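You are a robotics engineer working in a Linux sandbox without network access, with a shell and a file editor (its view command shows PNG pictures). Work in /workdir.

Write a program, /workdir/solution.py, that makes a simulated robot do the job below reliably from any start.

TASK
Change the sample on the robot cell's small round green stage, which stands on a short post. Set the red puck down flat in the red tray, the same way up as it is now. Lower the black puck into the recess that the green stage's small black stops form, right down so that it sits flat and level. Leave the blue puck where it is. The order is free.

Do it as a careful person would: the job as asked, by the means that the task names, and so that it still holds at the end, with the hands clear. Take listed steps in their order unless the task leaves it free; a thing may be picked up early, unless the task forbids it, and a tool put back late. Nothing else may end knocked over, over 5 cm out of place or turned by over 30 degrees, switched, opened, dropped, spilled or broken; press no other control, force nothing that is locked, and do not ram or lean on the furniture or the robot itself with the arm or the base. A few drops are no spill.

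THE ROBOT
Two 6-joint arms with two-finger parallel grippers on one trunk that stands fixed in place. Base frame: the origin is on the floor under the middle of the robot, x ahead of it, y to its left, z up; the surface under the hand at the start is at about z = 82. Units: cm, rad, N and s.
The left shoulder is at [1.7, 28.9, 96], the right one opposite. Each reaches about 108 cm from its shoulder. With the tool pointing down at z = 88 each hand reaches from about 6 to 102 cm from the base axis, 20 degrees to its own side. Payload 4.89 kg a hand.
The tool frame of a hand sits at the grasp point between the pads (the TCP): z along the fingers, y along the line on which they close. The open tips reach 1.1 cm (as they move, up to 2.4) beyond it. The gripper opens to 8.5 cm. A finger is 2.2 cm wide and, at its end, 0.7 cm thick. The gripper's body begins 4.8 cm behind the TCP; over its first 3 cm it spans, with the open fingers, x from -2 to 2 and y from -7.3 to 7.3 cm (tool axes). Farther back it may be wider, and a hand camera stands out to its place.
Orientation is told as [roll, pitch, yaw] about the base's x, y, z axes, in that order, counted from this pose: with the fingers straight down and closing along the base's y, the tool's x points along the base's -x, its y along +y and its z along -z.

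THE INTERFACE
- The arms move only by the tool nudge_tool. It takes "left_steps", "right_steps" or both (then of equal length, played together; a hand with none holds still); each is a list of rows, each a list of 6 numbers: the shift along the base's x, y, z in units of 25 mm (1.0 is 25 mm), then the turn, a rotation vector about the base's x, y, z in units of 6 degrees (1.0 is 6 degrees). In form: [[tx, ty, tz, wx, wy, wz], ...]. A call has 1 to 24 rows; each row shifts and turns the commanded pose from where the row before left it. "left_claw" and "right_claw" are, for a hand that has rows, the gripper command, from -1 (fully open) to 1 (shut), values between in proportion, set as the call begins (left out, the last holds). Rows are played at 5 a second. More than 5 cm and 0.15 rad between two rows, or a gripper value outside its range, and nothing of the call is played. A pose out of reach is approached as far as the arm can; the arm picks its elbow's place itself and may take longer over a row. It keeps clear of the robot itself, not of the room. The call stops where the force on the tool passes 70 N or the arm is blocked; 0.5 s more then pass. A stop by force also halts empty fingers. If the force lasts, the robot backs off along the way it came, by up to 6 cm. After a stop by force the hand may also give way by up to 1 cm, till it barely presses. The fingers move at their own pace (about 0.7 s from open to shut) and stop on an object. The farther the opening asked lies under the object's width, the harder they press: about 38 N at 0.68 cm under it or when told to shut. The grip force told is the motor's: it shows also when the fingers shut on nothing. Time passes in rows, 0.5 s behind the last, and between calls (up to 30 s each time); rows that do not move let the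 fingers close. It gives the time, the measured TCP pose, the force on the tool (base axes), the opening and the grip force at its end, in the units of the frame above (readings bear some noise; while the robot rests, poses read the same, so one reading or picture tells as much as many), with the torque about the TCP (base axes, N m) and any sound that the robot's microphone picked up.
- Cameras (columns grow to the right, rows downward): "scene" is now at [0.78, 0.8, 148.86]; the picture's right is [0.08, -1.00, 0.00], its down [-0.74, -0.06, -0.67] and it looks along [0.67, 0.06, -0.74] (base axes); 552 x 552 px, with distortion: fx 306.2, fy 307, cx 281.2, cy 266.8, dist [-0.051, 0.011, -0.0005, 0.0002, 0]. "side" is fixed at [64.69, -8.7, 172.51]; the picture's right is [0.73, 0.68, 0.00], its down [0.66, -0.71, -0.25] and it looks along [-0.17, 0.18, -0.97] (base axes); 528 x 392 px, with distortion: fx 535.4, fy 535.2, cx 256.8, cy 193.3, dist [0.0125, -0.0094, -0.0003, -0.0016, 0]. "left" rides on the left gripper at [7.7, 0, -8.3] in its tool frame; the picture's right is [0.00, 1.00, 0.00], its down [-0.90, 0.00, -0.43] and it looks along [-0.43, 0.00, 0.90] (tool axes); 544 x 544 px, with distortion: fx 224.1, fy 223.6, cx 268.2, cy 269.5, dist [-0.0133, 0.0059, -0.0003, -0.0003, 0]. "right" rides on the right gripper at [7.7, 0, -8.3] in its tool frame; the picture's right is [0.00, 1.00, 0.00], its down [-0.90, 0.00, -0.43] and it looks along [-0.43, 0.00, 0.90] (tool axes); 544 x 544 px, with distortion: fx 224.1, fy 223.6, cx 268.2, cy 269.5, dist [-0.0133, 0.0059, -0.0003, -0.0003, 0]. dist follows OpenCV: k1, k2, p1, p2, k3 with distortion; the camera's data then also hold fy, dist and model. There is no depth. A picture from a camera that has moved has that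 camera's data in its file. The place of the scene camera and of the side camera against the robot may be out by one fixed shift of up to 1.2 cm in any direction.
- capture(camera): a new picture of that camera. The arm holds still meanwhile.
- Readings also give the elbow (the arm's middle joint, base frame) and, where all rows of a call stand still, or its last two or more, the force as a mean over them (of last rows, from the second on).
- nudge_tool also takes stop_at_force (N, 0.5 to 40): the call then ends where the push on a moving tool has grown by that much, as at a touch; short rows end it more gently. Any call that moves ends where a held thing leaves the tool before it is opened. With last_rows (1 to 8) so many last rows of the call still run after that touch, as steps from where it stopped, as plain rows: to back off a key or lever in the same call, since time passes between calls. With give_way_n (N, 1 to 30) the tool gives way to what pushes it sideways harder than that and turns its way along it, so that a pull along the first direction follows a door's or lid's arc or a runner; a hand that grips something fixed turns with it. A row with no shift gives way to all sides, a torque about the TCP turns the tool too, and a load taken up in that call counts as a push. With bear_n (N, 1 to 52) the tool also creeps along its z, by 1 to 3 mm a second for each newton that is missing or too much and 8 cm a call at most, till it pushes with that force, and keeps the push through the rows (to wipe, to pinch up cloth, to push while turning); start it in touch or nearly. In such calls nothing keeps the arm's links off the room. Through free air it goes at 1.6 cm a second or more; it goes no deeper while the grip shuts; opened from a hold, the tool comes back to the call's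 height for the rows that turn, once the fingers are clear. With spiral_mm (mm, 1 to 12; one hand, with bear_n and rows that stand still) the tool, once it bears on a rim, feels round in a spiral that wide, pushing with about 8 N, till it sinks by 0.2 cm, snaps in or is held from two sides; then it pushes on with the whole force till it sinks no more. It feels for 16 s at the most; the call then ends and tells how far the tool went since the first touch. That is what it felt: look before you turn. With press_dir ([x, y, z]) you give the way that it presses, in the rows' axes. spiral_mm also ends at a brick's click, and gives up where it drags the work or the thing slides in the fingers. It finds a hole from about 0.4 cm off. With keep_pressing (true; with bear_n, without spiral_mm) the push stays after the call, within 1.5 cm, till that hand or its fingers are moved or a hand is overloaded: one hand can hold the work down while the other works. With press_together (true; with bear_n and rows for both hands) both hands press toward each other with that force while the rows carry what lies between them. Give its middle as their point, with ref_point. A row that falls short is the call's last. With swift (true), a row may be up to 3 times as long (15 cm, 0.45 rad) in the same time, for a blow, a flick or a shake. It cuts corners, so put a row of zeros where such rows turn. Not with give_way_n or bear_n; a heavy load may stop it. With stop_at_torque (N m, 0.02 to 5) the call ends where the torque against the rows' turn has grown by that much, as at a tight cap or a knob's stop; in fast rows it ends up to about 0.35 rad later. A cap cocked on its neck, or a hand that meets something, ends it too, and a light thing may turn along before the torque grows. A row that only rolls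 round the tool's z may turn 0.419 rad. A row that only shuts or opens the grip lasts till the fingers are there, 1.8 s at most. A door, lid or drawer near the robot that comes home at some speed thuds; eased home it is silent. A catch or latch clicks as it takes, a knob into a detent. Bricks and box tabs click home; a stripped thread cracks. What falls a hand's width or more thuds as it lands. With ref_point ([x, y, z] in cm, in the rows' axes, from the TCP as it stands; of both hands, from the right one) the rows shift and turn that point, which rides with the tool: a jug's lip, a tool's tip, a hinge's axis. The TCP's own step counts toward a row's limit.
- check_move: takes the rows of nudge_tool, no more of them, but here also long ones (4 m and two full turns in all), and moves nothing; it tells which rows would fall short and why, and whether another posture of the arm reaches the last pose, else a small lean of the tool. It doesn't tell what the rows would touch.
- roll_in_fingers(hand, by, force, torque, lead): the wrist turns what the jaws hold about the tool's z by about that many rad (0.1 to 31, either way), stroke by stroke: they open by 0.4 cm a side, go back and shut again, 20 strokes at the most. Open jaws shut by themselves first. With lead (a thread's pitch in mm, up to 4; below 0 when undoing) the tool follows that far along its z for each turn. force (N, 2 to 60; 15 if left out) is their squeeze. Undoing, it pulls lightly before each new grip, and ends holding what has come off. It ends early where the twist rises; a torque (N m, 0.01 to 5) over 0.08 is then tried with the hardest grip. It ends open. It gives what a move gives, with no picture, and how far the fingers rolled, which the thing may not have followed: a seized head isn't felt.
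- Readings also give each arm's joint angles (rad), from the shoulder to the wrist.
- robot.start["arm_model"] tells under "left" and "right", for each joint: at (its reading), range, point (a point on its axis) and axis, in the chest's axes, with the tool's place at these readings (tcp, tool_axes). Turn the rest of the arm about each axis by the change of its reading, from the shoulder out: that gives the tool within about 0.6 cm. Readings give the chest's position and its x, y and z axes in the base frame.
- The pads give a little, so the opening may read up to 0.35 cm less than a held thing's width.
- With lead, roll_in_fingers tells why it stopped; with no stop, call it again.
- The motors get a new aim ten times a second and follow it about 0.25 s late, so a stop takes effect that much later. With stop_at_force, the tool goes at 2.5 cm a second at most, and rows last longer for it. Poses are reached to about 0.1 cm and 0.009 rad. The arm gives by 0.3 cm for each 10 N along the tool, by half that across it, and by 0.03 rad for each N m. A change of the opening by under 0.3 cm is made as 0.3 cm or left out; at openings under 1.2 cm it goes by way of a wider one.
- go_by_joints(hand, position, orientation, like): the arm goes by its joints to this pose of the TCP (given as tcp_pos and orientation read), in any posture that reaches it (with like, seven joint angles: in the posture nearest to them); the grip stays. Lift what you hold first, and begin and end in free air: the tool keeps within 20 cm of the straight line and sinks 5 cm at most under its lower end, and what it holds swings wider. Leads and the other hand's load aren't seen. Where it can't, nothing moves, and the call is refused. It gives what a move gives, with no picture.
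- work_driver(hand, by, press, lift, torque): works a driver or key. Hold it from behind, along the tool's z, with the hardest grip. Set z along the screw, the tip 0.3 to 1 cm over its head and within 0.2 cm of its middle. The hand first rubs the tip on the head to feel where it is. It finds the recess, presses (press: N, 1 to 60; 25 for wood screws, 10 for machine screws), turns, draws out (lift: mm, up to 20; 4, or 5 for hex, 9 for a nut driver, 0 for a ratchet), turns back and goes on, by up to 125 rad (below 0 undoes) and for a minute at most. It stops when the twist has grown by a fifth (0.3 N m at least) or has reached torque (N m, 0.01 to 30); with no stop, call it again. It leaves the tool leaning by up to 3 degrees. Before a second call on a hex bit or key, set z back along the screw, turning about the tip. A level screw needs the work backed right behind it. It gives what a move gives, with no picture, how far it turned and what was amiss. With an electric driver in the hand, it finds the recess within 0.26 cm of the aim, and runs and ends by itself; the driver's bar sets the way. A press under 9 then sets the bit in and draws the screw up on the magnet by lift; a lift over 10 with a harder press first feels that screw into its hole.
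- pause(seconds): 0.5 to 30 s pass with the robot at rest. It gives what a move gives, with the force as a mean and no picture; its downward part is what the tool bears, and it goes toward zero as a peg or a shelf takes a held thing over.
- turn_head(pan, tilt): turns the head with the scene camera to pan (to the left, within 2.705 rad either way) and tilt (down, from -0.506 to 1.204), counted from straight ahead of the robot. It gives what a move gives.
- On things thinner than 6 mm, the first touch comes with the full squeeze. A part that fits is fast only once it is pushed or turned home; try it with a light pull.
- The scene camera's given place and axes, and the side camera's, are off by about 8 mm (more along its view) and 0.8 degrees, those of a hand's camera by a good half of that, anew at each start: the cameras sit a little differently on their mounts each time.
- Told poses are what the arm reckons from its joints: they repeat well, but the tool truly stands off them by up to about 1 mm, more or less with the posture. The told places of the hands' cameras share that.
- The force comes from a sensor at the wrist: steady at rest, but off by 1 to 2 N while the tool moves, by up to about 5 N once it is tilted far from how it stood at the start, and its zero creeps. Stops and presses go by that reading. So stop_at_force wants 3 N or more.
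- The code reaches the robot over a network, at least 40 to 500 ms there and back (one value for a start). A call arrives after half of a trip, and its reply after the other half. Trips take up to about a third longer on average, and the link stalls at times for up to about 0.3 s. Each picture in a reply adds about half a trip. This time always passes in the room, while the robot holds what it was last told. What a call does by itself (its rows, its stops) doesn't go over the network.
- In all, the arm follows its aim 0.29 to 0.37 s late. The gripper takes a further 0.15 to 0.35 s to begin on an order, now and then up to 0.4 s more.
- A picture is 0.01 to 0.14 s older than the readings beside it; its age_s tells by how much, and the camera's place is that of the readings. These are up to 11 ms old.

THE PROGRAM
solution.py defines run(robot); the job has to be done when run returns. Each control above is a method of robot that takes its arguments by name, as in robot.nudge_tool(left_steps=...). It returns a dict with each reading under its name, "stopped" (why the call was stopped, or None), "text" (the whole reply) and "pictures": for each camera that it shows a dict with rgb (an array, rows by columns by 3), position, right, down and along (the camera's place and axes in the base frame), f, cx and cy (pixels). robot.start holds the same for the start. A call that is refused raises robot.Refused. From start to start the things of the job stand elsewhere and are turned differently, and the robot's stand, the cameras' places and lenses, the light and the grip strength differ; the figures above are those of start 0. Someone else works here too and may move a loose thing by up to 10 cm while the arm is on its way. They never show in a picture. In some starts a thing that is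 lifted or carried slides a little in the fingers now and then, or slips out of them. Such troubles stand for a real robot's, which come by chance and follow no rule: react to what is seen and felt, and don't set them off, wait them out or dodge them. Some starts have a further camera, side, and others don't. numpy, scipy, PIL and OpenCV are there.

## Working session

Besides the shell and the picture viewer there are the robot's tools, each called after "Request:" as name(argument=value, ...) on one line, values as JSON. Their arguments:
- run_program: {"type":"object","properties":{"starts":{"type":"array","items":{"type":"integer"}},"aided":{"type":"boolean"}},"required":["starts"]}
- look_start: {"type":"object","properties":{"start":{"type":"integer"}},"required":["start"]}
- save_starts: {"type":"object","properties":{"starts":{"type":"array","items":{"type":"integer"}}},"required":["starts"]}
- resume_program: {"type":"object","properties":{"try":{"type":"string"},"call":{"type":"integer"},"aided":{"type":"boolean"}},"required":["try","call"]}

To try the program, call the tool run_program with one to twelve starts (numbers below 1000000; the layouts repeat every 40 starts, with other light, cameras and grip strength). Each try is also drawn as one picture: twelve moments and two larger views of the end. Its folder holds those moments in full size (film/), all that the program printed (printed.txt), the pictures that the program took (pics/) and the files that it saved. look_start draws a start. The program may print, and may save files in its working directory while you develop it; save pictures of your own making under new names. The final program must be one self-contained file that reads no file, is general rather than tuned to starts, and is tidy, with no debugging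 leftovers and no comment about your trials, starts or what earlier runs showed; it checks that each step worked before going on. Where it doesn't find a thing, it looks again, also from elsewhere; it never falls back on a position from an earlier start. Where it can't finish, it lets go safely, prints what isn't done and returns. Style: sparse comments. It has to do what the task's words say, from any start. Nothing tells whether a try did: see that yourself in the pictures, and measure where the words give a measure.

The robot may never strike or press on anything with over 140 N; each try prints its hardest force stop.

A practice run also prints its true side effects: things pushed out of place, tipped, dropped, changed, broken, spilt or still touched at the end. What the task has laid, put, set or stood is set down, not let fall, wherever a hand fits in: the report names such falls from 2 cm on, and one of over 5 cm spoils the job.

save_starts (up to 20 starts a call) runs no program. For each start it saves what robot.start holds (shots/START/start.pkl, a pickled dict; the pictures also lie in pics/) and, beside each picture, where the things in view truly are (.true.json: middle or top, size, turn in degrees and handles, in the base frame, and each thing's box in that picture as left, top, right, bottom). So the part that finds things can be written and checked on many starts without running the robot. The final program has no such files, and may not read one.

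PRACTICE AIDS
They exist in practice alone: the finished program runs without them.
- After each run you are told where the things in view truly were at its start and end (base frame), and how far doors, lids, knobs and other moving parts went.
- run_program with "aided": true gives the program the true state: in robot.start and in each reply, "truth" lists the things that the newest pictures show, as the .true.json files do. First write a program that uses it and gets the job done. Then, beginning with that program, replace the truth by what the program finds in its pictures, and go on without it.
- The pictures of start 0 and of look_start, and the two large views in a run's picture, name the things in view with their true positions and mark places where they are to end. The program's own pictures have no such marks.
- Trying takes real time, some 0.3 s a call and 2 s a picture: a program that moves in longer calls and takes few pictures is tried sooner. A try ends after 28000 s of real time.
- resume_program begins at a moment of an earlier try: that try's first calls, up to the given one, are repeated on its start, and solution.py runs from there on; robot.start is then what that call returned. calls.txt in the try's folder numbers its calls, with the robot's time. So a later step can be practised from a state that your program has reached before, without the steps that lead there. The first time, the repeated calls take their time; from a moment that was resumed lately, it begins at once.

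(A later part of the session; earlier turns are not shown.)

View /workdir/v/a1.png

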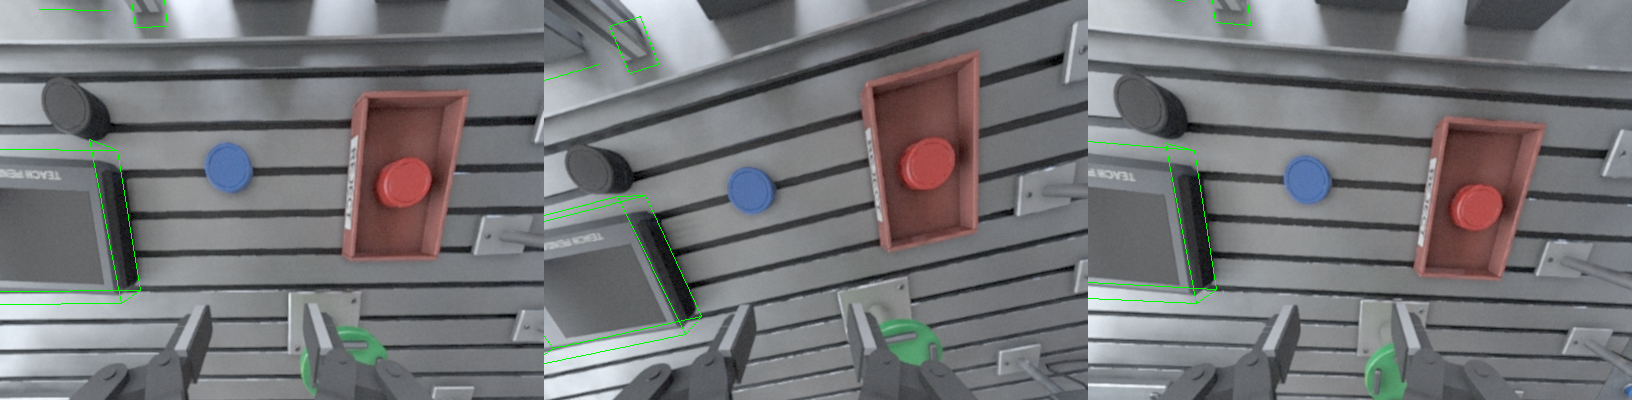

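```bash
cd /workdir && ls && cat build.sh bd.sh ed.py && cat src/a_geom.py
```

```text
__pycache__
bd.sh
build.sh
cal0.py
cand0.pkl
cand1.pkl
common.py
e40.py
e41.py
e42.py
e43.py
e44.py
e45.py
e46.py
e47.py
ed.py
exp1.py
exp2.py
exp3.py
exp4.py
exp5.py
lib.py
lst.py
mkset.py
mont.py
o1.txt
o2.txt
ov.py
pics
pv.py
rect.py
relay.pkl
runs
set_exam.pkl
set_search.pkl
shots
slips.py
sm.py
solution.py
src
src_bak1
start0
t1.py
t10.py
t11.py
t12.py
t13.py
t14.py
t2.py
t3.py
t4.py
t5.py
t6.py
t7.py
t8.py
t9.py
tcoarse.py
tm.py
tplan.py
tplan2.py
tplan3.py
tr.sh
tri.py
tv.py
v
#!/bin/sh
cd /workdir; cat src/a_geom.py src/b_vision.py src/c_job.py ${1:+src/$1.py} > solution.py; python -m py_compile solution.py && wc -l solution.py
#!/bin/sh
cd /workdir; cat src/d_spy.py src/${1:-drop}_tail.py > src/d_drop.py; ./build.sh d_drop
class F:
    def __init__(s,p): s.p='/workdir/src/'+{'a':'a_geom','b':'b_vision','c':'c_job','d':'d_spy'}[p]+'.py'; s.s=open(s.p).read()
    def sub(s,a,b):
        assert s.s.count(a)==1,(s.s.count(a),a); s.s=s.s.replace(a,b); open(s.p,'w').write(s.s); return s
    def cut(s,a,b,new):
        i=s.s.index(a); j=s.s.index(b,i) if b else len(s.s); s.s=s.s[:i]+new+s.s[j:]; open(s.p,'w').write(s.s); return s
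"""Change the sample on the green stage: red puck into the red tray, black puck into the recess.

Lengths are cm. A hand pose is (x, y, z, yaw, lean); lean tips the tool about the line on which
the fingers close. A solid is an upright prism (x, y, yaw, half x, half y, rounding, foot, top).
"""
import heapq
from collections import namedtuple
from contextlib import suppress

import cv2
import numpy as np
from scipy.optimize import least_squares
from scipy.spatial.transform import Rotation

HANDS = ("left", "right")
CHANNELS = ("red", "green", "blue")
UP = np.array([0.0, 0.0, 1.0])
TOOL_DOWN = np.diag([-1.0, 1.0, -1.0])

TABLE_Z = 82.0
PUCK_R, PUCK_H, PUCK_RING, PUCK_GROOVE, PUCK_BEVEL = 2.0, 2.5, 1.59, 0.11, 0.033
STAGE_RISE, STAGE_R, STAGE_THICK, POST_R = 8.0, 3.6, 0.65, 1.4
STOP_HALF, STOP_H, RECESS_PLAY = (0.25, 1.2), 0.6, 0.3
TRAY_HALF, TRAY_H, TRAY_WALL, TRAY_FLOOR = np.array([7.0, 4.25]), 2.5, 0.5, 0.4
SLOT_PITCH = 4.0
LOOSE_H = 3.4

# The cell's fittings as boxes (x0, x1, y0, y1, foot, top), measured from the foot of the stage;
# x runs along the table's slots, away from the control panel.
FITTINGS = np.array([
    [-26.3, 40.3, -50.0, -25.8, 0.0, 0.9],      # conveyor: base plate
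    [-8.4, -2.0, -41.0, -28.4, 0.0, 16.2],      # supports and motor
    [2.5, 9.5, -41.0, -28.6, 0.0, 11.0],
    [1.8, 10.4, -41.0, -27.3, 9.8, 18.7],
    [14.4, 17.1, -31.0, -27.9, 0.0, 20.0],
    [19.2, 24.8, -41.0, -29.0, 0.0, 18.3],
    [-15.5, 34.0, -43.0, -31.5, 18.5, 23.2],    # belt
    [-14.5, 4.5, -38.5, -33.6, 22.0, 27.4],     # pusher and its hoses
    [-3.0, 12.0, -50.0, -36.0, 0.0, 28.5],
    [-23.5, -14.2, -46.5, -32.4, 0.0, 29.0],    # columns
    [31.0, 40.0, -47.0, -32.4, 0.0, 24.0],
    [-21.5, -15.0, -12.0, -8.4, 0.0, 12.3],     # sensors
    [-25.0, -18.2, -22.7, -19.0, 0.0, 13.4],
    [-28.0, -21.5, -1.7, 2.0, 0.0, 13.4],
    [-20.7, -14.4, 8.8, 12.7, 0.0, 11.3],
    [-31.0, -22.0, 19.0, 50.0, 0.0, 17.0],
    [-22.0, 8.0, 33.0, 62.0, 0.0, 23.0],        # second stage and funnel
    [8.0, 36.0, 40.0, 64.0, 0.0, 34.0],         # cabinet
    [28.0, 52.0, 9.0, 34.0, 0.0, 75.0],         # the cell's robot
    [4.0, 30.0, 14.0, 29.0, 59.0, 85.0],
    [7.0, 15.0, 18.0, 25.2, 42.0, 60.0],
    [20.4, 40.5, -18.5, -4.2, 0.0, 3.5],        # teach pendant
    [-4.1, 4.1, -4.1, 4.1, 0.0, 0.7],           # foot of the stage
])
WORK_AREA = (-16.0, 27.0, -26.0, 8.0)
TABLE_AREA = (-31.0, 45.0, -31.0, 45.0)

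UPPER_ARM, FOREARM, UPPER_OFFSET, WRIST_OFFSET, WRIST_LINK, HAND_LENGTH = 42.5, 39.2, 13.8, 13.3, 10.0, 24.2
MAX_STRETCH, MAX_TWIST, MAX_LEAN = 80.6, 2.75, 1.15
CAMERA_AT = np.array([7.7, 0.0, -8.3])
CAMERA_AXES = np.array([[0.0, -0.903, -0.43], [1.0, 0.0, 0.0], [0.0, -0.43, 0.903]])
FULL_OPEN, SQUEEZE = 8.5, 1.2
SAFE_Z, PARK, HOVER = 122.0, np.array([32.0, 38.0, 126.0, 0.0, 0.0]), 5.0

# How well an outline has to match, and the prices by which moves are compared.
FAINT, SURE = 0.2, 0.33
REGRIP_PRICE, SWAP_PRICE, FAIR_PRICE, DEAD_END_PRICE = 1.0, 1.5, 2.2, 12.0
PATIENCE, RETRIES = 16, 5

Move = namedtuple("Move", "price held take put goal")


class Trouble(Exception):
    """A step did not work out; the job goes on from a fresh look."""
    weight = 1


class Impasse(Trouble):
    """Trouble that another try is less likely to mend."""
    weight = 5


def unit(v):
    return v / (np.linalg.norm(v, axis=-1, keepdims=True) + 1e-9)


def wrap(angle):
    return (angle + np.pi) % (2 * np.pi) - np.pi


def heading(angle):
    return np.stack([np.cos(angle), np.sin(angle), np.zeros_like(angle)], -1)


def turn_z(angle):
    return Rotation.from_rotvec([0.0, 0.0, angle]).as_matrix()


def grid(*axes):
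    return np.stack(np.meshgrid(*axes, indexing="ij"), -1).reshape(-1, len(axes))


def raised(poses, by):
    return poses + np.array([0.0, 0.0, by, 0.0, 0.0])


def tool_axes(poses):
    ahead, side = heading(poses[..., 3]), heading(poses[..., 3] + np.pi / 2)
    along = ahead * np.sin(poses[..., 4:]) - UP * np.cos(poses[..., 4:])
    return np.stack([np.cross(side, along), side, along], -1)


def beyond_corner(u, v):
    return np.sqrt(np.maximum(u, 0) ** 2 + np.maximum(v, 0) ** 2) + np.minimum(np.maximum(u, v), 0)


def gap(points, solids, radii=0.0, headroom=1.0):
    """Signed distance from each point or ball to the nearest solid; room above a solid counts headroom-fold."""
    x, y, z, radii = (np.asarray(values, np.float32) for values in (*np.moveaxis(points, -1, 0), radii))
    least = np.full(x.shape, 99.0, np.float32)
    for cx, cy, yaw, hx, hy, rounding, foot, top in np.asarray(solids, np.float32):
        c, s = np.cos(yaw), np.sin(yaw)
        u, v = abs((x - cx) * c + (y - cy) * s) - hx, abs((y - cy) * c - (x - cx) * s) - hy
        flat, tall = beyond_corner(u, v) - rounding, np.maximum(foot - z, z - top)
        least = np.minimum(least, np.maximum(beyond_corner(flat, tall) - radii, headroom * (z - top - radii)))
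    return least


def in_sight(eye, points, solids):
    steps = np.linspace(0.03, 0.9, 30)[:, None]
    rays = points[..., None, :] + (eye - points)[..., None, :] * steps
    return gap(rays, solids).min(-1) > 0.1


def floor_under(points, solids, ceiling):
    """The height of the table, or of the highest solid below the ceiling, at each point."""
    floors = np.array(points[..., 2])
    for solid in solids:
        if solid[7] < ceiling + 1:
            covered = gap(points, [[*solid[:6], -999, 999]]) < 0
            floors[covered] = np.maximum(floors[covered], min(solid[7], ceiling))
    return floors


def slab(top):
    return [0, 0, 0, 300, 300, 0, 0, top]


def tip_reach(width):
    return np.sqrt(5.715 ** 2 - (width / 2 - 0.51) ** 2) - 3.28


def finger_balls(width):
    """The fingers' ends as balls (x, y, z, radius) in the tool frame."""
    tip, pad = tip_reach(width), width / 2
    balls = [(x, pad + 0.35, tip - 0.35, 0.4) for x in (-0.8, 0, 0.8)]
    balls += [(x, pad + 0.65, tip - back, 0.7) for x in (-0.55, 0.55) for back in (1.25, 2.2, 3.1)]
    return np.array(balls + [(x, -y, z, r) for x, y, z, r in balls])


def gripper_balls(width):
    """The rest of the hand, with its camera, as balls in the tool frame."""
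    tip, pad = tip_reach(width), width / 2
    balls = [(x, pad + 1.0, tip - 4.8, 1.2) for x in (-0.7, 0.7)]
    for t in (0.0, 0.33, 0.67, 1.0):
        balls.append((0, (pad + 1.8) * (1 - t) + 5.9 * t, (tip - 5.4) * (1 - t) - 8.2 * t, 1.55))
    balls += [(0, 2.3, -6.8, 2.1), (-4.5, 0.7, -9.7, 1.5), (-4.5, 0.7, -12.0, 1.5)]
    balls += [(x, -y, z, r) for x, y, z, r in balls]
    balls += [(0, 0, -6.8, 2.1), (8.15, 0, -9.4, 2.1), (5.4, 0, -11.2, 1.1), (0, 0, -10.5, 3.8), (0, 0, -13.5, 4.0)]
    return np.array(balls + [(0, 0, -back, 4.3) for back in (16.5, 19.5, 22.5, 26.0)])


def rim_basis(axis):
    first = unit(np.cross(axis, [0.0, 1.0, 0.0] if abs(axis[1]) < 0.8 else UP))
    return first, np.cross(axis, first)


def ring(axis, count):
    first, second = rim_basis(axis)
    angles = np.linspace(0, 2 * np.pi, count, endpoint=False)[:, None]
    return first * np.cos(angles) + second * np.sin(angles)


def tumbled_axes():
    """Ways in which a fallen puck may rest: flat, propped up on something or on its side."""
    propped = unit(heading(np.radians(np.arange(0, 360, 45))) + 1.2 * UP)
    return np.r_[[UP], propped, heading(np.radians(np.arange(0, 180, 20)))]


class Puck:
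    """A puck's middle and the direction of its top face."""

    def __init__(self, centre, axis=UP):
        self.centre, self.axis = np.array(centre, float), unit(np.array(axis, float))

    @property
    def tilt(self):
        return np.arccos(min(abs(self.axis[2]), 1.0))

    @property
    def lying(self):
        return self.tilt > np.pi / 4

    @property
    def half_height(self):
        return PUCK_H / 2 * np.cos(self.tilt) + PUCK_R * np.sin(self.tilt)

    @property
    def width(self):
        """Between the fingers, for a puck in the tool frame."""
        return PUCK_H if abs(self.axis[1]) > 0.5 else 2 * PUCK_R

    def rim(self):
        return self.centre + ring(self.axis, 8) * PUCK_R

    def solids(self):
        x, y, z = self.centre
        shape = (np.arctan2(self.axis[1], self.axis[0]), PUCK_H / 2, PUCK_R, 0) if self.lying else (0, 0, 0, PUCK_R)
        return [[x, y, *shape, z - self.half_height, z + self.half_height]]

    def balls(self):
        rims = [self.centre + ring(self.axis, 8) * (PUCK_R - 0.2) + self.axis * end for end in (-1.05, 1.05)]
        return np.c_[np.concatenate(rims), np.full(16, 0.3)]

    def seen_from(self, origin, axes):
        return Puck((self.centre - origin) @ axes, self.axis @ axes)

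    def placed(self, origin, axes):
        return Puck(origin + axes @ self.centre, axes @ self.axis)


class Tray:
    def __init__(self, foot, yaw):
        self.foot, self.yaw = np.array(foot, float), yaw

    @property
    def centre(self):
        return self.foot + UP * TRAY_H / 2

    def rim(self):
        return self.foot + grid([-1, 0, 1], [-1, 1], [1]) * np.r_[TRAY_HALF, TRAY_H] @ turn_z(self.yaw).T

    def solids(self):
        walls = [[*self.foot[:2], self.yaw, *TRAY_HALF, 0, self.foot[2], self.foot[2] + TRAY_FLOOR]]
        for k in (0, 1):
            half = np.where(np.arange(2) == k, TRAY_WALL / 2, TRAY_HALF)
            for sign in (-1, 1):
                middle = self.foot + turn_z(self.yaw)[:, k] * sign * (TRAY_HALF[k] - TRAY_WALL / 2)
                walls.append([*middle[:2], self.yaw, *half, 0, self.foot[2], self.foot[2] + TRAY_H])
        return walls

    def inside(self, point):
        """How far a point lies within the end walls and within the side walls."""
        return TRAY_HALF - TRAY_WALL - abs((point - self.foot) @ turn_z(self.yaw))[:2]


class Cell:
    """The foot of the stage and the direction of the table's slots."""

    def __init__(self, foot, yaw):
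        self.foot, self.yaw = np.array(foot, float), yaw

    @property
    def seat(self):
        return self.foot + UP * STAGE_RISE

    def points(self, area, step, height=0.0):
        local = grid(np.arange(area[0], area[1], step), np.arange(area[2], area[3], step), [height])
        return self.foot + local @ turn_z(self.yaw).T

    def fittings(self):
        middle = np.c_[FITTINGS[:, :2].mean(1), FITTINGS[:, 2:4].mean(1)] @ turn_z(self.yaw)[:2, :2].T
        half = (FITTINGS[:, [1, 3]] - FITTINGS[:, [0, 2]]) / 2
        ones = np.ones(len(FITTINGS))
        return np.c_[middle + self.foot[:2], ones * self.yaw, half, ones * 0, FITTINGS[:, 4:] + self.foot[2]].tolist()

    def stage(self):
        x, y, z = self.seat
        stops = [[*(self.seat + heading(way) * (PUCK_R + RECESS_PLAY + STOP_HALF[0]))[:2], way, *STOP_HALF, 0, z, z + STOP_H]
                 for way in self.yaw + np.arange(4) * np.pi / 2]
        return stops + [[x, y, 0, 0, 0, POST_R, self.foot[2], z], [x, y, 0, 0, 0, STAGE_R, z - STAGE_THICK, z]]


class Arm:
    """Reach and clearance of one arm, for many poses at a time."""

    def __init__(self, hand, start):
        model = start["arm_model"][hand]
        self.base = np.array(start["chest position"]) + np.array(model["point"][0]) @ np.array(start["chest axes"])
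        self.inward = -np.sign(self.base[1])

    def bearing(self, point):
        way = point[..., :2] - self.base[:2]
        offset = np.arcsin(np.minimum(WRIST_OFFSET / np.linalg.norm(way, axis=-1), 1))
        return np.arctan2(way[..., 1], way[..., 0]) - self.inward * offset

    def unwind(self, poses):
        poses = np.array(poses, float)
        bearing = self.bearing(poses)
        poses[..., 3] = bearing + wrap(poses[..., 3] - bearing)
        return poses

    def joints(self, poses):
        along = tool_axes(poses)[..., 2]
        wrist = poses[..., :3] - HAND_LENGTH * along
        bearing = self.bearing(wrist)
        left = heading(bearing + np.pi / 2)
        bend = wrist - WRIST_LINK * unit(np.cross(along, left))
        return wrist, bend, bend - self.inward * WRIST_OFFSET * left, bearing

    def spare_reach(self, poses):
        """Stretch left over; below zero where the arm cannot take the pose."""
        _, _, end, bearing = self.joints(poses)
        stretch = np.linalg.norm(end - self.base, axis=-1)
        fine = (abs(poses[..., 3] - bearing) < MAX_TWIST) & (stretch > 25)
        return np.where(fine, MAX_STRETCH - stretch, -9.0)

    def link_balls(self, poses):
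        wrist, bend, end, bearing = self.joints(poses)
        left = heading(bearing + np.pi / 2)
        way = unit(end - self.base)
        stretch = np.minimum(np.linalg.norm(end - self.base, axis=-1, keepdims=True), UPPER_ARM + FOREARM)
        near = (UPPER_ARM ** 2 - FOREARM ** 2 + stretch ** 2) / (2 * stretch)
        elbow = self.base + way * near + np.cross(way, left) * np.sqrt(np.maximum(UPPER_ARM ** 2 - near ** 2, 0))
        offset = self.inward * UPPER_OFFSET * left
        links = [(wrist, bend, np.linspace(0, 1.1, 4), 4.3), (bend, end, np.linspace(0.2, 1.2, 5), 4.4),
                 (end, elbow, np.linspace(0.08, 0.92, 10), 4.4), (elbow, elbow + offset, np.linspace(0, 1.1, 4), 6.0),
                 (elbow + offset, self.base + offset, np.linspace(0.1, 0.6, 5), 5.5)]
        centres = [a[:, None] + (b - a)[:, None] * t[:, None] for a, b, t, _ in links]
        return np.concatenate(centres, 1), np.concatenate([np.full(len(t), r) for _, _, t, r in links])

    def clearance(self, poses, width, solids, extra=(), headroom=1.0):
        """Least gap to the solids; the headroom is for the fingertips and for the extra balls near them."""
        axes = tool_axes(poses)

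        def least(balls, factor):
            return gap(poses[:, None, :3] + balls[:, :3] @ axes.transpose(0, 2, 1), solids, balls[:, 3], factor).min(1)

        centres, radii = self.link_balls(poses)
        gaps = [least(np.array([*finger_balls(width), *extra]), headroom), least(gripper_balls(width), 1.0),
                gap(centres, solids, radii + 0.5).min(1)]
        return np.where(self.spare_reach(poses) < 0, -9.0, np.min(gaps, 0))


def pose_distance(a, b):
    return np.linalg.norm((a - b) * [1, 1, 1, 9, 20], axis=-1)


def line(start, goal, step):
    count = int(pose_distance(start, goal) / step) + 2
    return np.linspace(start, goal, count)


def find_path(start, goal, clearance, rng):
    """Shortest chain of straight moves that keeps a margin, or None."""
    ends = np.array([start, goal])
    near = [raised(ends, by) for by in (2.5, 5, 9, 14, 20)]
    near += [ends - np.c_[tool_axes(ends)[..., 2] * by, np.zeros((2, 2))] for by in (5, 10, 16)]
    between = start + rng.uniform(-0.1, 1.1, (300, 5)) * (goal - start)
    between += rng.normal(0, 1, (300, 5)) * [7, 7, 5, 0.4, 0.15] + [-3, 0, 6, 0, 0.05]
    pool = np.concatenate(near + [between])
    pool_gaps, end_gaps = clearance(pool), clearance(ends)
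    for margin in (1.8, 1.0, 0.4):
        nodes = np.r_[ends, pool[pool_gaps > margin][:60]]
        to_goal = pose_distance(nodes, goal)
        queue, done, budget = [(0.0, 0.0, [0])], set(), 350
        while queue and budget:
            _, cost, chain = heapq.heappop(queue)
            if chain[-1] in done:
                continue
            if len(chain) > 1:
                budget -= 1
                poses = line(nodes[chain[-2]], nodes[chain[-1]], 1.0)
                # The margin tapers off toward an end that is itself in close quarters.
                ramps = end_gaps - 0.15 + 0.25 * np.maximum(pose_distance(poses[:, None], ends) - 2, 0)
                if (clearance(poses) < np.minimum(margin, ramps.min(1))).any():
                    continue
            if chain[-1] == 1:
                return nodes[chain[1:]]
            done.add(chain[-1])
            for k, step in enumerate(pose_distance(nodes, nodes[chain[-1]]) + 3):
                if k not in done:
                    heapq.heappush(queue, (cost + step + 1.3 * to_goal[k], cost + step, chain + [k]))
    return None


def grips():
    """Ways to hold a puck, each as the puck in the tool frame, with a price."""
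    tip, options = tip_reach(2 * PUCK_R), []
    # Across the wall at any lean, so deep that the tips just clear the ground, or else the stops.
    for lean in np.radians(np.arange(-180, 180, 10)):
        sin, cos = np.sin(lean), np.cos(lean)
        axis, price = -np.array([sin, 0.0, cos]), 0.3 * abs(sin) + 1.5 * max(abs(sin) - 0.42, 0)
        for bite, clear, surcharge in ((1.25, 0.35, 0.0), (0.75, STOP_H + 0.3, 0.25)):
            offset = (PUCK_H / 2 - clear - bite * abs(cos) - 1.1 * abs(sin)) * (abs(cos) > np.cos(MAX_LEAN))
            options.append((Puck(UP * (tip - bite) + axis * np.sign(cos) * offset, axis), price + surcharge))
    # High on the wall, for close quarters in the tray, and by the faces of a lying puck.
    for sign in (-1, 1):
        options.append((Puck(UP * (tip + 0.4), sign * UP), 1.0))
        for out, price in ((-1.0, 0.5), (0.45, 1.0)):
            options.append((Puck(UP * (tip_reach(PUCK_H) + out), [0, sign, 0]), price))
    return options


def poses_for(held, puck):
    """The hand poses that bring a held puck to where this one is."""
    upright = np.arctan2(-held.axis[0], -held.axis[2])
    polar, azimuth = np.arccos(puck.axis[2]), np.arctan2(puck.axis[1], puck.axis[0])
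    if held.width == PUCK_H:
        turns = grid([azimuth - held.axis[1] * np.pi / 2], np.linspace(-1, 1, 7 * (puck.tilt > 1.3)))
    elif puck.tilt > 0.25:
        turns = np.array([[azimuth, upright - polar], [azimuth + np.pi, upright + polar]])
    else:
        turns = grid(np.radians(np.arange(0, 360, 10)), [upright + np.pi * (puck.axis[2] < 0)])
    poses = np.c_[np.tile(puck.centre, (len(turns), 1)), wrap(turns)]
    poses = poses[abs(poses[:, 4]) < MAX_LEAN]
    poses[:, :3] -= tool_axes(poses) @ held.centre
    return poses
```

```bash
cd /workdir && cat src/c_job.py
```

```text
class Hand(Arm):
    """Moves one hand and takes its pictures."""

    def __init__(self, robot, name):
        super().__init__(name, robot.start)
        self.robot, self.name, self.state = robot, name, robot.start
        self.mount = np.zeros(6)
        self.calibrated = False

    def reading(self, key):
        return np.array(self.state[f"{self.name}_{key}"], float)

    @property
    def width(self):
        return float(self.reading("grip_width"))

    @property
    def frame(self):
        return self.reading("tcp_pos"), Rotation.from_euler("xyz", self.reading("orientation")).as_matrix() @ TOOL_DOWN

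    @property
    def pose(self):
        place, axes = self.frame
        yaw = np.arctan2(-axes[0, 1], axes[1, 1])
        return self.unwind(np.r_[place, yaw, np.arctan2(axes[:, 2] @ heading(yaw), -axes[2, 2])])

    def holds(self, held):
        return abs(self.width - held.width) < 0.45 and self.reading("grasp_force") > 1

    def nudge(self, rows, **options):
        try:
            self.state = self.robot.nudge_tool(**{f"{self.name}_steps": np.asarray(rows).tolist()}, **options)
        except self.robot.Refused as refusal:
            raise Trouble(f"a move was refused: {refusal}")
        return self.state["stopped"]

    def open_to(self, width):
        if abs(self.width - width) > 0.2:
            self.nudge(np.zeros((1, 6)), **{f"{self.name}_claw": 1 - 2 * width / FULL_OPEN})

    def advance(self, goal, step, **options):
        """Go straight toward a pose; tells why the move was stopped, if it was."""
        start = self.pose
        count = int(max(np.linalg.norm((goal - start)[:3]) / step, np.linalg.norm((goal - start)[3:]) / 0.11)) + 1
        poses = np.linspace(start, goal, count + 1)
        axes = tool_axes(poses)
        axes[0] = self.frame[1]
        turns = Rotation.from_matrix(axes[1:] @ axes[:-1].transpose(0, 2, 1)).as_rotvec()
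        rows = np.c_[np.diff(poses[:, :3], axis=0) / 2.5, turns / np.radians(6)]
        for part in np.array_split(rows, (count + 23) // 24):
            if self.nudge(part, **options):
                return self.state["stopped"]
        return None

    def move(self, goal, step=2.2, **options):
        stopped = self.advance(goal, step, **options)
        if stopped or pose_distance(self.pose, goal) > 1.0:
            raise Trouble(f"the {self.name} hand did not arrive: {(stopped or 'it fell short').split(';')[0]}")

    def ease(self, goal):
        self.move(goal, 0.4, stop_at_force=6)

    def view(self):
        return View(self.robot.capture(camera=self.name)["pictures"][self.name], self.width).mount(self.mount)

    def rise_to(self, height, step=2.2):
        if self.pose[2] < height - 0.2:
            self.move(raised(self.pose, height - self.pose[2]), step)

    @property
    def rest(self):
        return PARK * [1, -self.inward, 1, 1, 1]


def displaced(before, after):
    if after is None:
        return True
    shift = np.linalg.norm(after.centre - before.centre)
    return shift > 0.9 or abs(np.sin(after.yaw - before.yaw)) > 0.12 if isinstance(after, Tray) else shift > 0.5


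class Job:
    def __init__(self, robot):
        self.robot, self.rng = robot, np.random.default_rng(0)
        self.hand, self.spare = (Hand(robot, name) for name in HANDS)
        self.cell, self.things = None, {}
        self.carried = self.held = None
        self.exit_height, self.opening = 0.0, FULL_OPEN
        self.set_down, self.astray, self.snags = set(), set(), []

    def solids(self, but=None):
        loose = [solid for name, thing in self.things.items() if name != but for solid in thing.solids()]
        return self.cell.fittings() + self.cell.stage() + loose

    def screens(self, but):
        return self.solids(but) + (self.held.placed(*self.hand.frame).solids() if self.held else [])

    def clearance(self, poses):
        """For free moves, which also stay above whatever may be on the table or the stage unseen."""
        unseen = [slab(TABLE_Z + LOOSE_H)] + Puck(self.cell.seat + UP * (STOP_H + PUCK_H / 2)).solids()
        return self.hand.clearance(poses, self.hand.width, self.solids() + unseen, self.held.balls() if self.held else ())

    def travel(self, goal):
        if pose_distance(self.hand.pose, goal) < 0.3:
            return
        path = find_path(self.hand.pose, goal, self.clearance, self.rng)
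        if path is None:
            raise Trouble("there is no free way for the hand")
        for pose in path:
            self.hand.move(pose)

    def look(self, target, distance, earlier, slant=0.0):
        """A view of the target at about this slant, if possible from another side than the earlier ones."""
        count, draw = 800, self.rng.uniform
        poses = np.c_[np.zeros((count, 3)), self.hand.bearing(target) + draw(-2, 2, count), draw(-0.4, 0.6, count)]
        axes = tool_axes(poses)
        rays = np.einsum("nij,nj->ni", axes @ CAMERA_AXES, unit(draw([-0.2, -0.45, 1], [0.2, -0.05, 1], (count, 3))))
        stretch = 1 + draw(0, 1, count) ** 3
        eyes = target - rays * distance * stretch[:, None]
        poses[:, :3] = eyes - axes @ CAMERA_AT
        free = self.clearance(poses) > 2
        if not free.any():
            raise Trouble("there is no room to look")
        hidden = 1 - in_sight(eyes[:, None], target + ring(UP, 6) * PUCK_R + UP * PUCK_R, self.solids()).mean(1)
        cost = 0.015 * pose_distance(poses, self.hand.pose) + 3 * stretch + 3 * hidden
        cost += (1.25 + 16 * slant) * (np.arccos(-unit(rays)[:, 2]) - slant) ** 2
        for yaw, ray in earlier:
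            cost += np.exp(-((poses[:, 3] - yaw) / 0.8) ** 2) + 5 * slant * np.exp(-((rays - ray) ** 2).sum(1) / 0.4)
        best = np.where(free, cost, np.inf).argmin()
        earlier.append((poses[best, 3], rays[best]))
        self.travel(poses[best])
        return self.hand.view()

    def find_cell(self):
        """Find the stage from high up, first where the fixed cameras suggest it."""
        room, area = Cell([0, 0, TABLE_Z], 0.0), (40, 115, -65, 65)
        views = [View(picture) for name, picture in self.robot.start["pictures"].items() if name not in HANDS]
        guesses = sorted((guess for view in views for guess in stage_guesses(view, room, area)), key=lambda g: -g[0])
        lookouts = [(np.clip(np.arctan2(spot[1], spot[0]), -0.2, 0.4), 50) for _, spot in guesses[:1]]
        self.spare.rise_to(SAFE_Z)
        self.spare.move(self.spare.rest)
        self.hand.rise_to(SAFE_Z)
        for bearing, reach in lookouts + [(0.05, 54), (0.35, 52), (-0.2, 56), (0.1, 44)]:
            self.hand.move(np.r_[heading(np.array(bearing))[:2] * reach, SAFE_Z, bearing, 0.35])
            view = self.hand.view()
            seat = find_stage(view, room, area)
            if seat is not None:
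                self.cell = Cell(np.r_[seat[:2], TABLE_Z], 0.0)
                self.cell.yaw = slot_direction(views + [view], self.cell)
                return
        raise Impasse("the green stage was not found")

    def calibrate(self):
        """Measure the stage and the mount of the hand's camera together."""
        sightings, earlier = [], []
        for distance in (30, 22, 17, 16, 19, 25, 17, 21):
            view = self.look(self.cell.seat, distance, earlier)
            seat = find_stage(view, self.cell, (-11, 11, -11, 11))
            sightings += [] if seat is None else [(view, seat)]
            if len(sightings) < 4:
                continue
            seat, mount, scatter = calibrate(sightings)
            if scatter < 2:
                views = [view.mount(mount) for view, _ in sightings]
                self.hand.mount, self.hand.calibrated = mount, True
                self.cell.foot = seat - UP * STAGE_RISE
                self.cell.yaw = slot_direction(views, self.cell)
                for view in reversed(views):
                    self.discover(view)
                return
        raise Impasse("the views of the stage do not agree")

    def search(self, views, name):
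        if name == "tray":
            return find_tray(views[-1], self.cell, self.screens(name))
        area, axes = (TABLE_AREA, tumbled_axes()) if name in self.astray else (WORK_AREA, [UP])
        return find_puck(views, name, self.cell, self.screens(name), area, axes)

    def discover(self, view):
        for name in ("tray", "red", "blue", "black"):
            if name not in {*self.things, *self.astray, self.carried}:
                seen, merit = self.search([view], name)
                if merit > SURE:
                    self.things[name] = seen

    def examine(self, colour, guess):
        """Measure a puck from three sides; it is forgotten if they do not bear the guess out. Gives the last view."""
        astray, earlier = colour in self.astray, []
        self.things[colour] = guess
        try:
            views = [self.look(guess.centre, 15, earlier, 0.5) for _ in range(3)]
        finally:
            del self.things[colour]
        guesses = [guess] + [Puck(guess.centre, axis) for axis in tumbled_axes() if astray]
        puck, merit = measure_puck(views, colour, guesses, self.solids())
        if merit > (FAINT if puck.tilt < 0.25 else SURE):
            kept = puck.axis @ guess.axis
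            trusted = not astray or colour in self.set_down and puck.lying and abs(kept) > 0.7
            self.things[colour] = Puck(puck.centre, puck.axis * kept if trusted else top_end(views, puck))
        return views[-1]

    def locate(self, name):
        """Look over the table until the thing is found; tells whether it was."""
        spots = np.array([[9, -15, 0], [-5, -13, 0], [0, -2, 4], [16, -19, 0], [13, -4, 0], [5, -21, 0]])
        astray, earlier = name in self.astray, []
        if astray:
            spots = np.r_[spots[2::-1], spots[3:], grid([0, -20, 22], [-2, -22, 18], [0])[1:], [[-8, 28, 0], [14, 32, 0]]]
        for spot in self.cell.foot + spots @ turn_z(self.cell.yaw).T:
            if name in self.things:
                break
            with suppress(Trouble):
                # A fallen puck may rest in any way; it takes two views to tell it from slots and corners.
                earlier = [] if astray else earlier
                views = [self.look(spot, 23, earlier, slant) for slant in ((0.35, 0.35) if astray else (0.2,))]
                seen, merit = self.search(views, name)
                if merit > SURE and not astray:
                    self.things[name] = seen
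                elif merit > FAINT and name != "tray":
                    self.examine(name, seen)
        return name in self.things

    def need(self, name):
        if not self.locate(name):
            self.astray |= {name} - {"tray"}
            raise Impasse(f"the {'red tray' if name == 'tray' else name + ' puck'} was not found")
        return self.things[name]

    def anything_moved(self, view):
        """Check the loose things against a view, and look for those that are not where they were."""
        before = dict(self.things)
        for name, known in before.items():
            screens = self.screens(name)
            if view.shows(known.rim(), screens).mean() < 0.7 or view.scale(known.centre) < 7:
                continue
            seen, merit = self.search([view], name) if name == "tray" else fit_puck([view], name, known, screens)
            if merit < FAINT or displaced(known, seen):
                del self.things[name]
            elif view.centred(seen.centre):
                self.things[name] = seen
        self.discover(view)
        for name in before:
            self.locate(name)
        return any(displaced(known, self.things.get(name)) for name, known in before.items())

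    def goals(self, colour):
        if colour == "black":
            spots = [self.cell.seat]
        else:
            tray = self.need("tray")
            spots = [tray.foot + heading(tray.yaw) * along + UP * TRAY_FLOOR for along in (0, -3.5, 3.5)]
        pucks = [Puck(spot + UP * PUCK_H / 2) for spot in spots]
        return [puck for puck in pucks if gap(np.r_[puck.rim(), [puck.centre]], self.solids(colour)).min() > 0.2]

    def relay_spots(self, colour):
        """Open places on the table at which a puck can be put down, flat or lying, to be taken anew."""
        points = self.cell.foot + grid([-8, 4, 16], [-16, 0, 16], [0]) @ turn_z(self.cell.yaw).T
        axes = [UP, -UP, *heading(self.cell.yaw + np.arange(16) * np.pi / 8)]
        return [Puck(point + UP * Puck(point, axis).half_height, axis)
                for point in points[gap(points, self.solids(colour)) > 3.5] for axis in axes]

    def ways(self, hand, colour, holds, pucks):
        """For each hold and puck, the best way for the hand to be there: (price, opening, pose)."""
        solids = self.solids(colour) + [slab(TABLE_Z)]
        table = np.full((len(holds), len(pucks), 7), np.inf)
        for row, held in zip(table, holds):
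            groups = [poses_for(held, puck) for puck in pucks]
            owners = np.repeat(np.arange(len(pucks)), [len(group) for group in groups])
            if not len(owners):
                continue
            poses = hand.unwind(np.concatenate(groups))
            lifted = np.concatenate([raised(poses, by) for by in (0, HOVER / 2, HOVER)])
            effort = 0.04 * abs(poses[:, 3] - hand.bearing(poses)) + 0.08 * abs(poses[:, 3:] - [hand.pose[3], 0]).sum(1)
            effort += sum(2.0 * (pose_distance(poses, snag) < 4) for snag in self.snags)
            entries = []
            for play, price in ((1.5, 0.0), (0.7, 0.45)):
                room = hand.clearance(lifted, held.width + play, solids, finger_balls(held.width), 6.0).reshape(3, -1).min(0)
                risk = np.where(room > -0.4, 0.3 * np.maximum(1.5 - room, 0) + 3 * np.exp(-room / 0.2), np.inf)
                entries.append(np.c_[price + effort + risk, np.full(len(poses), held.width + play), poses])
            entries = np.concatenate(entries)
            for owner in np.unique(owners):
                own = entries[np.tile(owners, 2) == owner]
                row[owner] = own[own[:, 0].argmin()]
        return table

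    def plan(self, hand, colour):
        """The first move of the cheapest chain that brings a puck to its place, top up."""
        goals = self.goals(colour)
        if not goals:
            raise Impasse(f"the place for the {colour} puck is taken")
        holds, prices = zip(*grips(), *[(self.held, np.inf)] * bool(self.held))
        if self.held:
            takes = np.r_[np.full((len(holds) - 1, 7), np.inf), np.zeros((1, 7))]
        else:
            takes = self.ways(hand, colour, holds, [self.need(colour)])[:, 0]
            takes[:, 0] += prices
        for pucks in (goals, goals + self.relay_spots(colour)):
            puts = self.ways(hand, colour, holds, pucks)
            to_go = np.r_[0.15 * np.sign(range(len(goals))), np.full(len(pucks) - len(goals), DEAD_END_PRICE)]
            for _ in range(4):
                onward = (puts[..., 0] + to_go).min(1) + prices
                to_go = np.minimum(to_go, REGRIP_PRICE + (puts[..., 0] + onward[:, None]).min(0))
            totals = takes[:, :1] + puts[..., 0] + to_go
            if totals.min() < FAIR_PRICE:
                break
        hold, puck = np.unravel_index(totals.argmin(), totals.shape)
        return Move(totals.min(), holds[hold], takes[hold, 1:], puts[hold, puck, 1:], pucks[puck])

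    def choose_move(self, colour):
        """Plan how to take a puck, and change hands if the other one gets at it much better."""
        self.locate("blue")
        move = self.plan(self.hand, colour)
        if move.price > FAIR_PRICE and (other := self.plan(self.spare, colour)).price + SWAP_PRICE < move.price:
            self.travel(self.hand.rest)
            self.hand, self.spare, move = self.spare, self.hand, other
            if not self.hand.calibrated:
                self.calibrate()
        if np.isinf(move.price):
            del self.things[colour]
            raise Impasse(f"no hand can get at the {colour} puck")
        return move

    def approach(self, colour):
        """Hover over a puck, ready to take it; gives the pose and the hold for that."""
        for _ in range(RETRIES):
            move = self.choose_move(colour)
            self.opening, pose = move.take[0], move.take[1:]
            self.hand.open_to(self.opening)
            self.travel(raised(pose, HOVER))
            if not self.anything_moved(self.hand.view()):
                pose = self.aim(move.held, self.things[colour], pose)
                self.travel(raised(pose, HOVER))
                return pose, move.held
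        raise Trouble(f"the {colour} puck does not stay put")

    def aim(self, held, puck, near):
        poses = self.hand.unwind(poses_for(held, puck))
        if not len(poses):
            raise Trouble("the hand would have to lean too far")
        return poses[pose_distance(poses, near).argmin()]

    def cornered(self, puck):
        room = self.things["tray"].inside(puck.centre) if "tray" in self.things else np.zeros(2)
        return room.min() > 1.0 and room.max() < PUCK_R + 1.25 and puck.tilt < 0.2

    def draw_out(self, colour):
        """Pinch a cornered puck's rim, which stands out over the tray's wall, and slide it to the middle line."""
        hand, tray, puck = self.hand, self.things["tray"], self.things[colour]
        across, self.opening = heading(tray.yaw + np.pi / 2), 2 * PUCK_R + 0.8
        facing, height = hand.bearing(puck.centre), tray.foot[2] + TRAY_H + tip_reach(self.opening)
        pose = np.r_[puck.centre[:2], height, facing + wrap(2 * (tray.yaw - facing)) / 2, 0.0]
        hand.open_to(self.opening)
        self.travel(raised(pose, HOVER))
        self.exit_height = pose[2] + HOVER
        del self.things[colour]
        hand.ease(raised(pose, 0.8))
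        hand.advance(raised(pose, -0.3), 0.08, stop_at_force=3)
        pose = raised(hand.pose, tip_reach(2 * PUCK_R) - tip_reach(self.opening))
        hand.move(pose)
        hand.open_to(2 * PUCK_R - SQUEEZE)
        pose[:3] += across * ((tray.foot - puck.centre) @ across) + UP * 0.1
        hand.advance(pose, 0.25, stop_at_force=12)
        hand.open_to(self.opening)
        self.back_out()

    def pick(self, colour):
        pose, held = self.approach(colour)
        self.exit_height = pose[2] + HOVER
        del self.things[colour]
        self.set_down.discard(colour)
        self.snags.append(pose)
        self.hand.ease(pose)
        self.hand.open_to(held.width - SQUEEZE)
        if not self.hand.holds(held):
            raise Trouble(f"the fingers missed the {colour} puck")
        self.carried, self.held = colour, held
        self.back_out()
        self.snags.clear()

    def inspect_load(self):
        """Measure the puck in the fingers; gives the view."""
        if not self.hand.holds(self.held):
            raise Trouble(f"the {self.carried} puck has left the fingers")
        view = self.hand.view()
        held, merit = fit_held(view, self.hand.frame, self.held)
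        if merit > FAINT:
            self.held = held
        return view

    def carry(self):
        """Hover over the best place that the hold allows, and give that place."""
        for _ in range(RETRIES):
            move = self.plan(self.hand, self.carried)
            if np.isinf(move.price):
                raise Impasse(f"there is no room to set the {self.carried} puck down")
            self.opening, pose = move.put[0], move.put[1:]
            self.travel(raised(pose, HOVER))
            if not self.anything_moved(self.inspect_load()) and self.held.axis @ move.held.axis > np.cos(0.2):
                self.travel(raised(pose, HOVER))
                return move.goal
        raise Trouble("things do not stay put")

    def touch_down(self, goal):
        """Lower the load until it is borne; tells whether that was at the height of the goal."""
        self.hand.ease(raised(self.aim(self.held, goal, self.hand.pose), 1.3))
        self.inspect_load()
        pose = self.aim(self.held, goal, self.hand.pose)
        self.hand.ease(raised(pose, 1.0))
        if self.hand.advance(raised(pose, -0.6), 0.15, stop_at_force=4) is None:
            raise Trouble(f"the {self.carried} puck met no ground")
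        self.inspect_load()
        return self.held.placed(*self.hand.frame).centre[2] - goal.centre[2] < STOP_H / 2

    def place(self):
        colour, goal = self.carried, self.carry()
        self.exit_height = self.hand.pose[2]
        # A puck that stays perched is let go all the same: it is then examined and taken afresh.
        if not self.touch_down(goal):
            self.touch_down(goal)
        self.hand.open_to(self.opening)
        self.things[colour], self.carried, self.held = goal, None, None
        self.set_down.add(colour)
        self.back_out()

    def back_out(self):
        pose, height, self.exit_height = self.hand.pose, self.exit_height, 0.0
        if pose[2] < height - 0.2:
            self.hand.move(raised(pose, height - pose[2]), 0.5, stop_at_force=12)

    def in_place(self, colour):
        if colour not in self.set_down:
            return False
        self.anything_moved(self.examine(colour, self.need(colour)))
        puck = self.need(colour)
        foot = puck.centre - puck.axis * PUCK_H / 2
        if colour == "red":
            return self.need("tray").inside(foot).min() > 1.0 and puck.tilt < 0.3 and foot[2] < TABLE_Z + TRAY_FLOOR + 0.8
        offset = abs((foot - self.cell.seat) @ turn_z(self.cell.yaw))
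        return offset[:2].max() < RECESS_PLAY + 0.05 and offset[2] + puck.tilt * PUCK_R < STOP_H / 2

    def recover(self):
        self.hand.state = self.robot.pause(seconds=1.0)
        if self.carried and not self.hand.holds(self.held):
            self.astray.add(self.carried)
            self.carried = self.held = None
        with suppress(Trouble):
            if not self.carried:
                self.hand.open_to(self.opening)
            self.back_out()

    def let_go(self):
        """Set the load down on whatever lies below."""
        pose = self.hand.pose
        self.exit_height = pose[2]
        with suppress(Trouble):
            self.hand.advance(raised(pose, TABLE_Z - pose[2]), 0.3, stop_at_force=4)
            self.hand.open_to(self.opening)
        self.recover()

    def bring(self, colour):
        """Work on one puck until it is seen in its place; tells whether it is."""
        patience = PATIENCE
        while patience > 0:
            try:
                if self.cell is None:
                    self.find_cell()
                if not self.hand.calibrated:
                    self.calibrate()
                if not self.carried:
                    if self.in_place(colour):
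                        return True
                    if self.cornered(self.need(colour)):
                        self.draw_out(colour)
                    self.pick(colour)
                self.place()
                patience -= 1
            except Trouble as trouble:
                print(f"Starting over with the {colour} puck: {trouble}.")
                patience -= trouble.weight
                self.recover()
        if self.carried:
            self.let_go()
        return False

    def withdraw(self):
        if self.cell is not None:
            with suppress(Trouble):
                self.travel(self.hand.rest)


def run(robot):
    job = Job(robot)
    done = {"red": True, "black": True}
    # The second round makes sure that both pucks have stayed in place.
    for colour in [*done] * 2:
        done[colour] = done[colour] and job.bring(colour)
    job.withdraw()
    for colour, place in (("red", "in the red tray"), ("black", "in the recess of the stage")):
        print(f"The {colour} puck sits flat {place}." if done[colour] else f"Not done: the {colour} puck is not {place}.")
```

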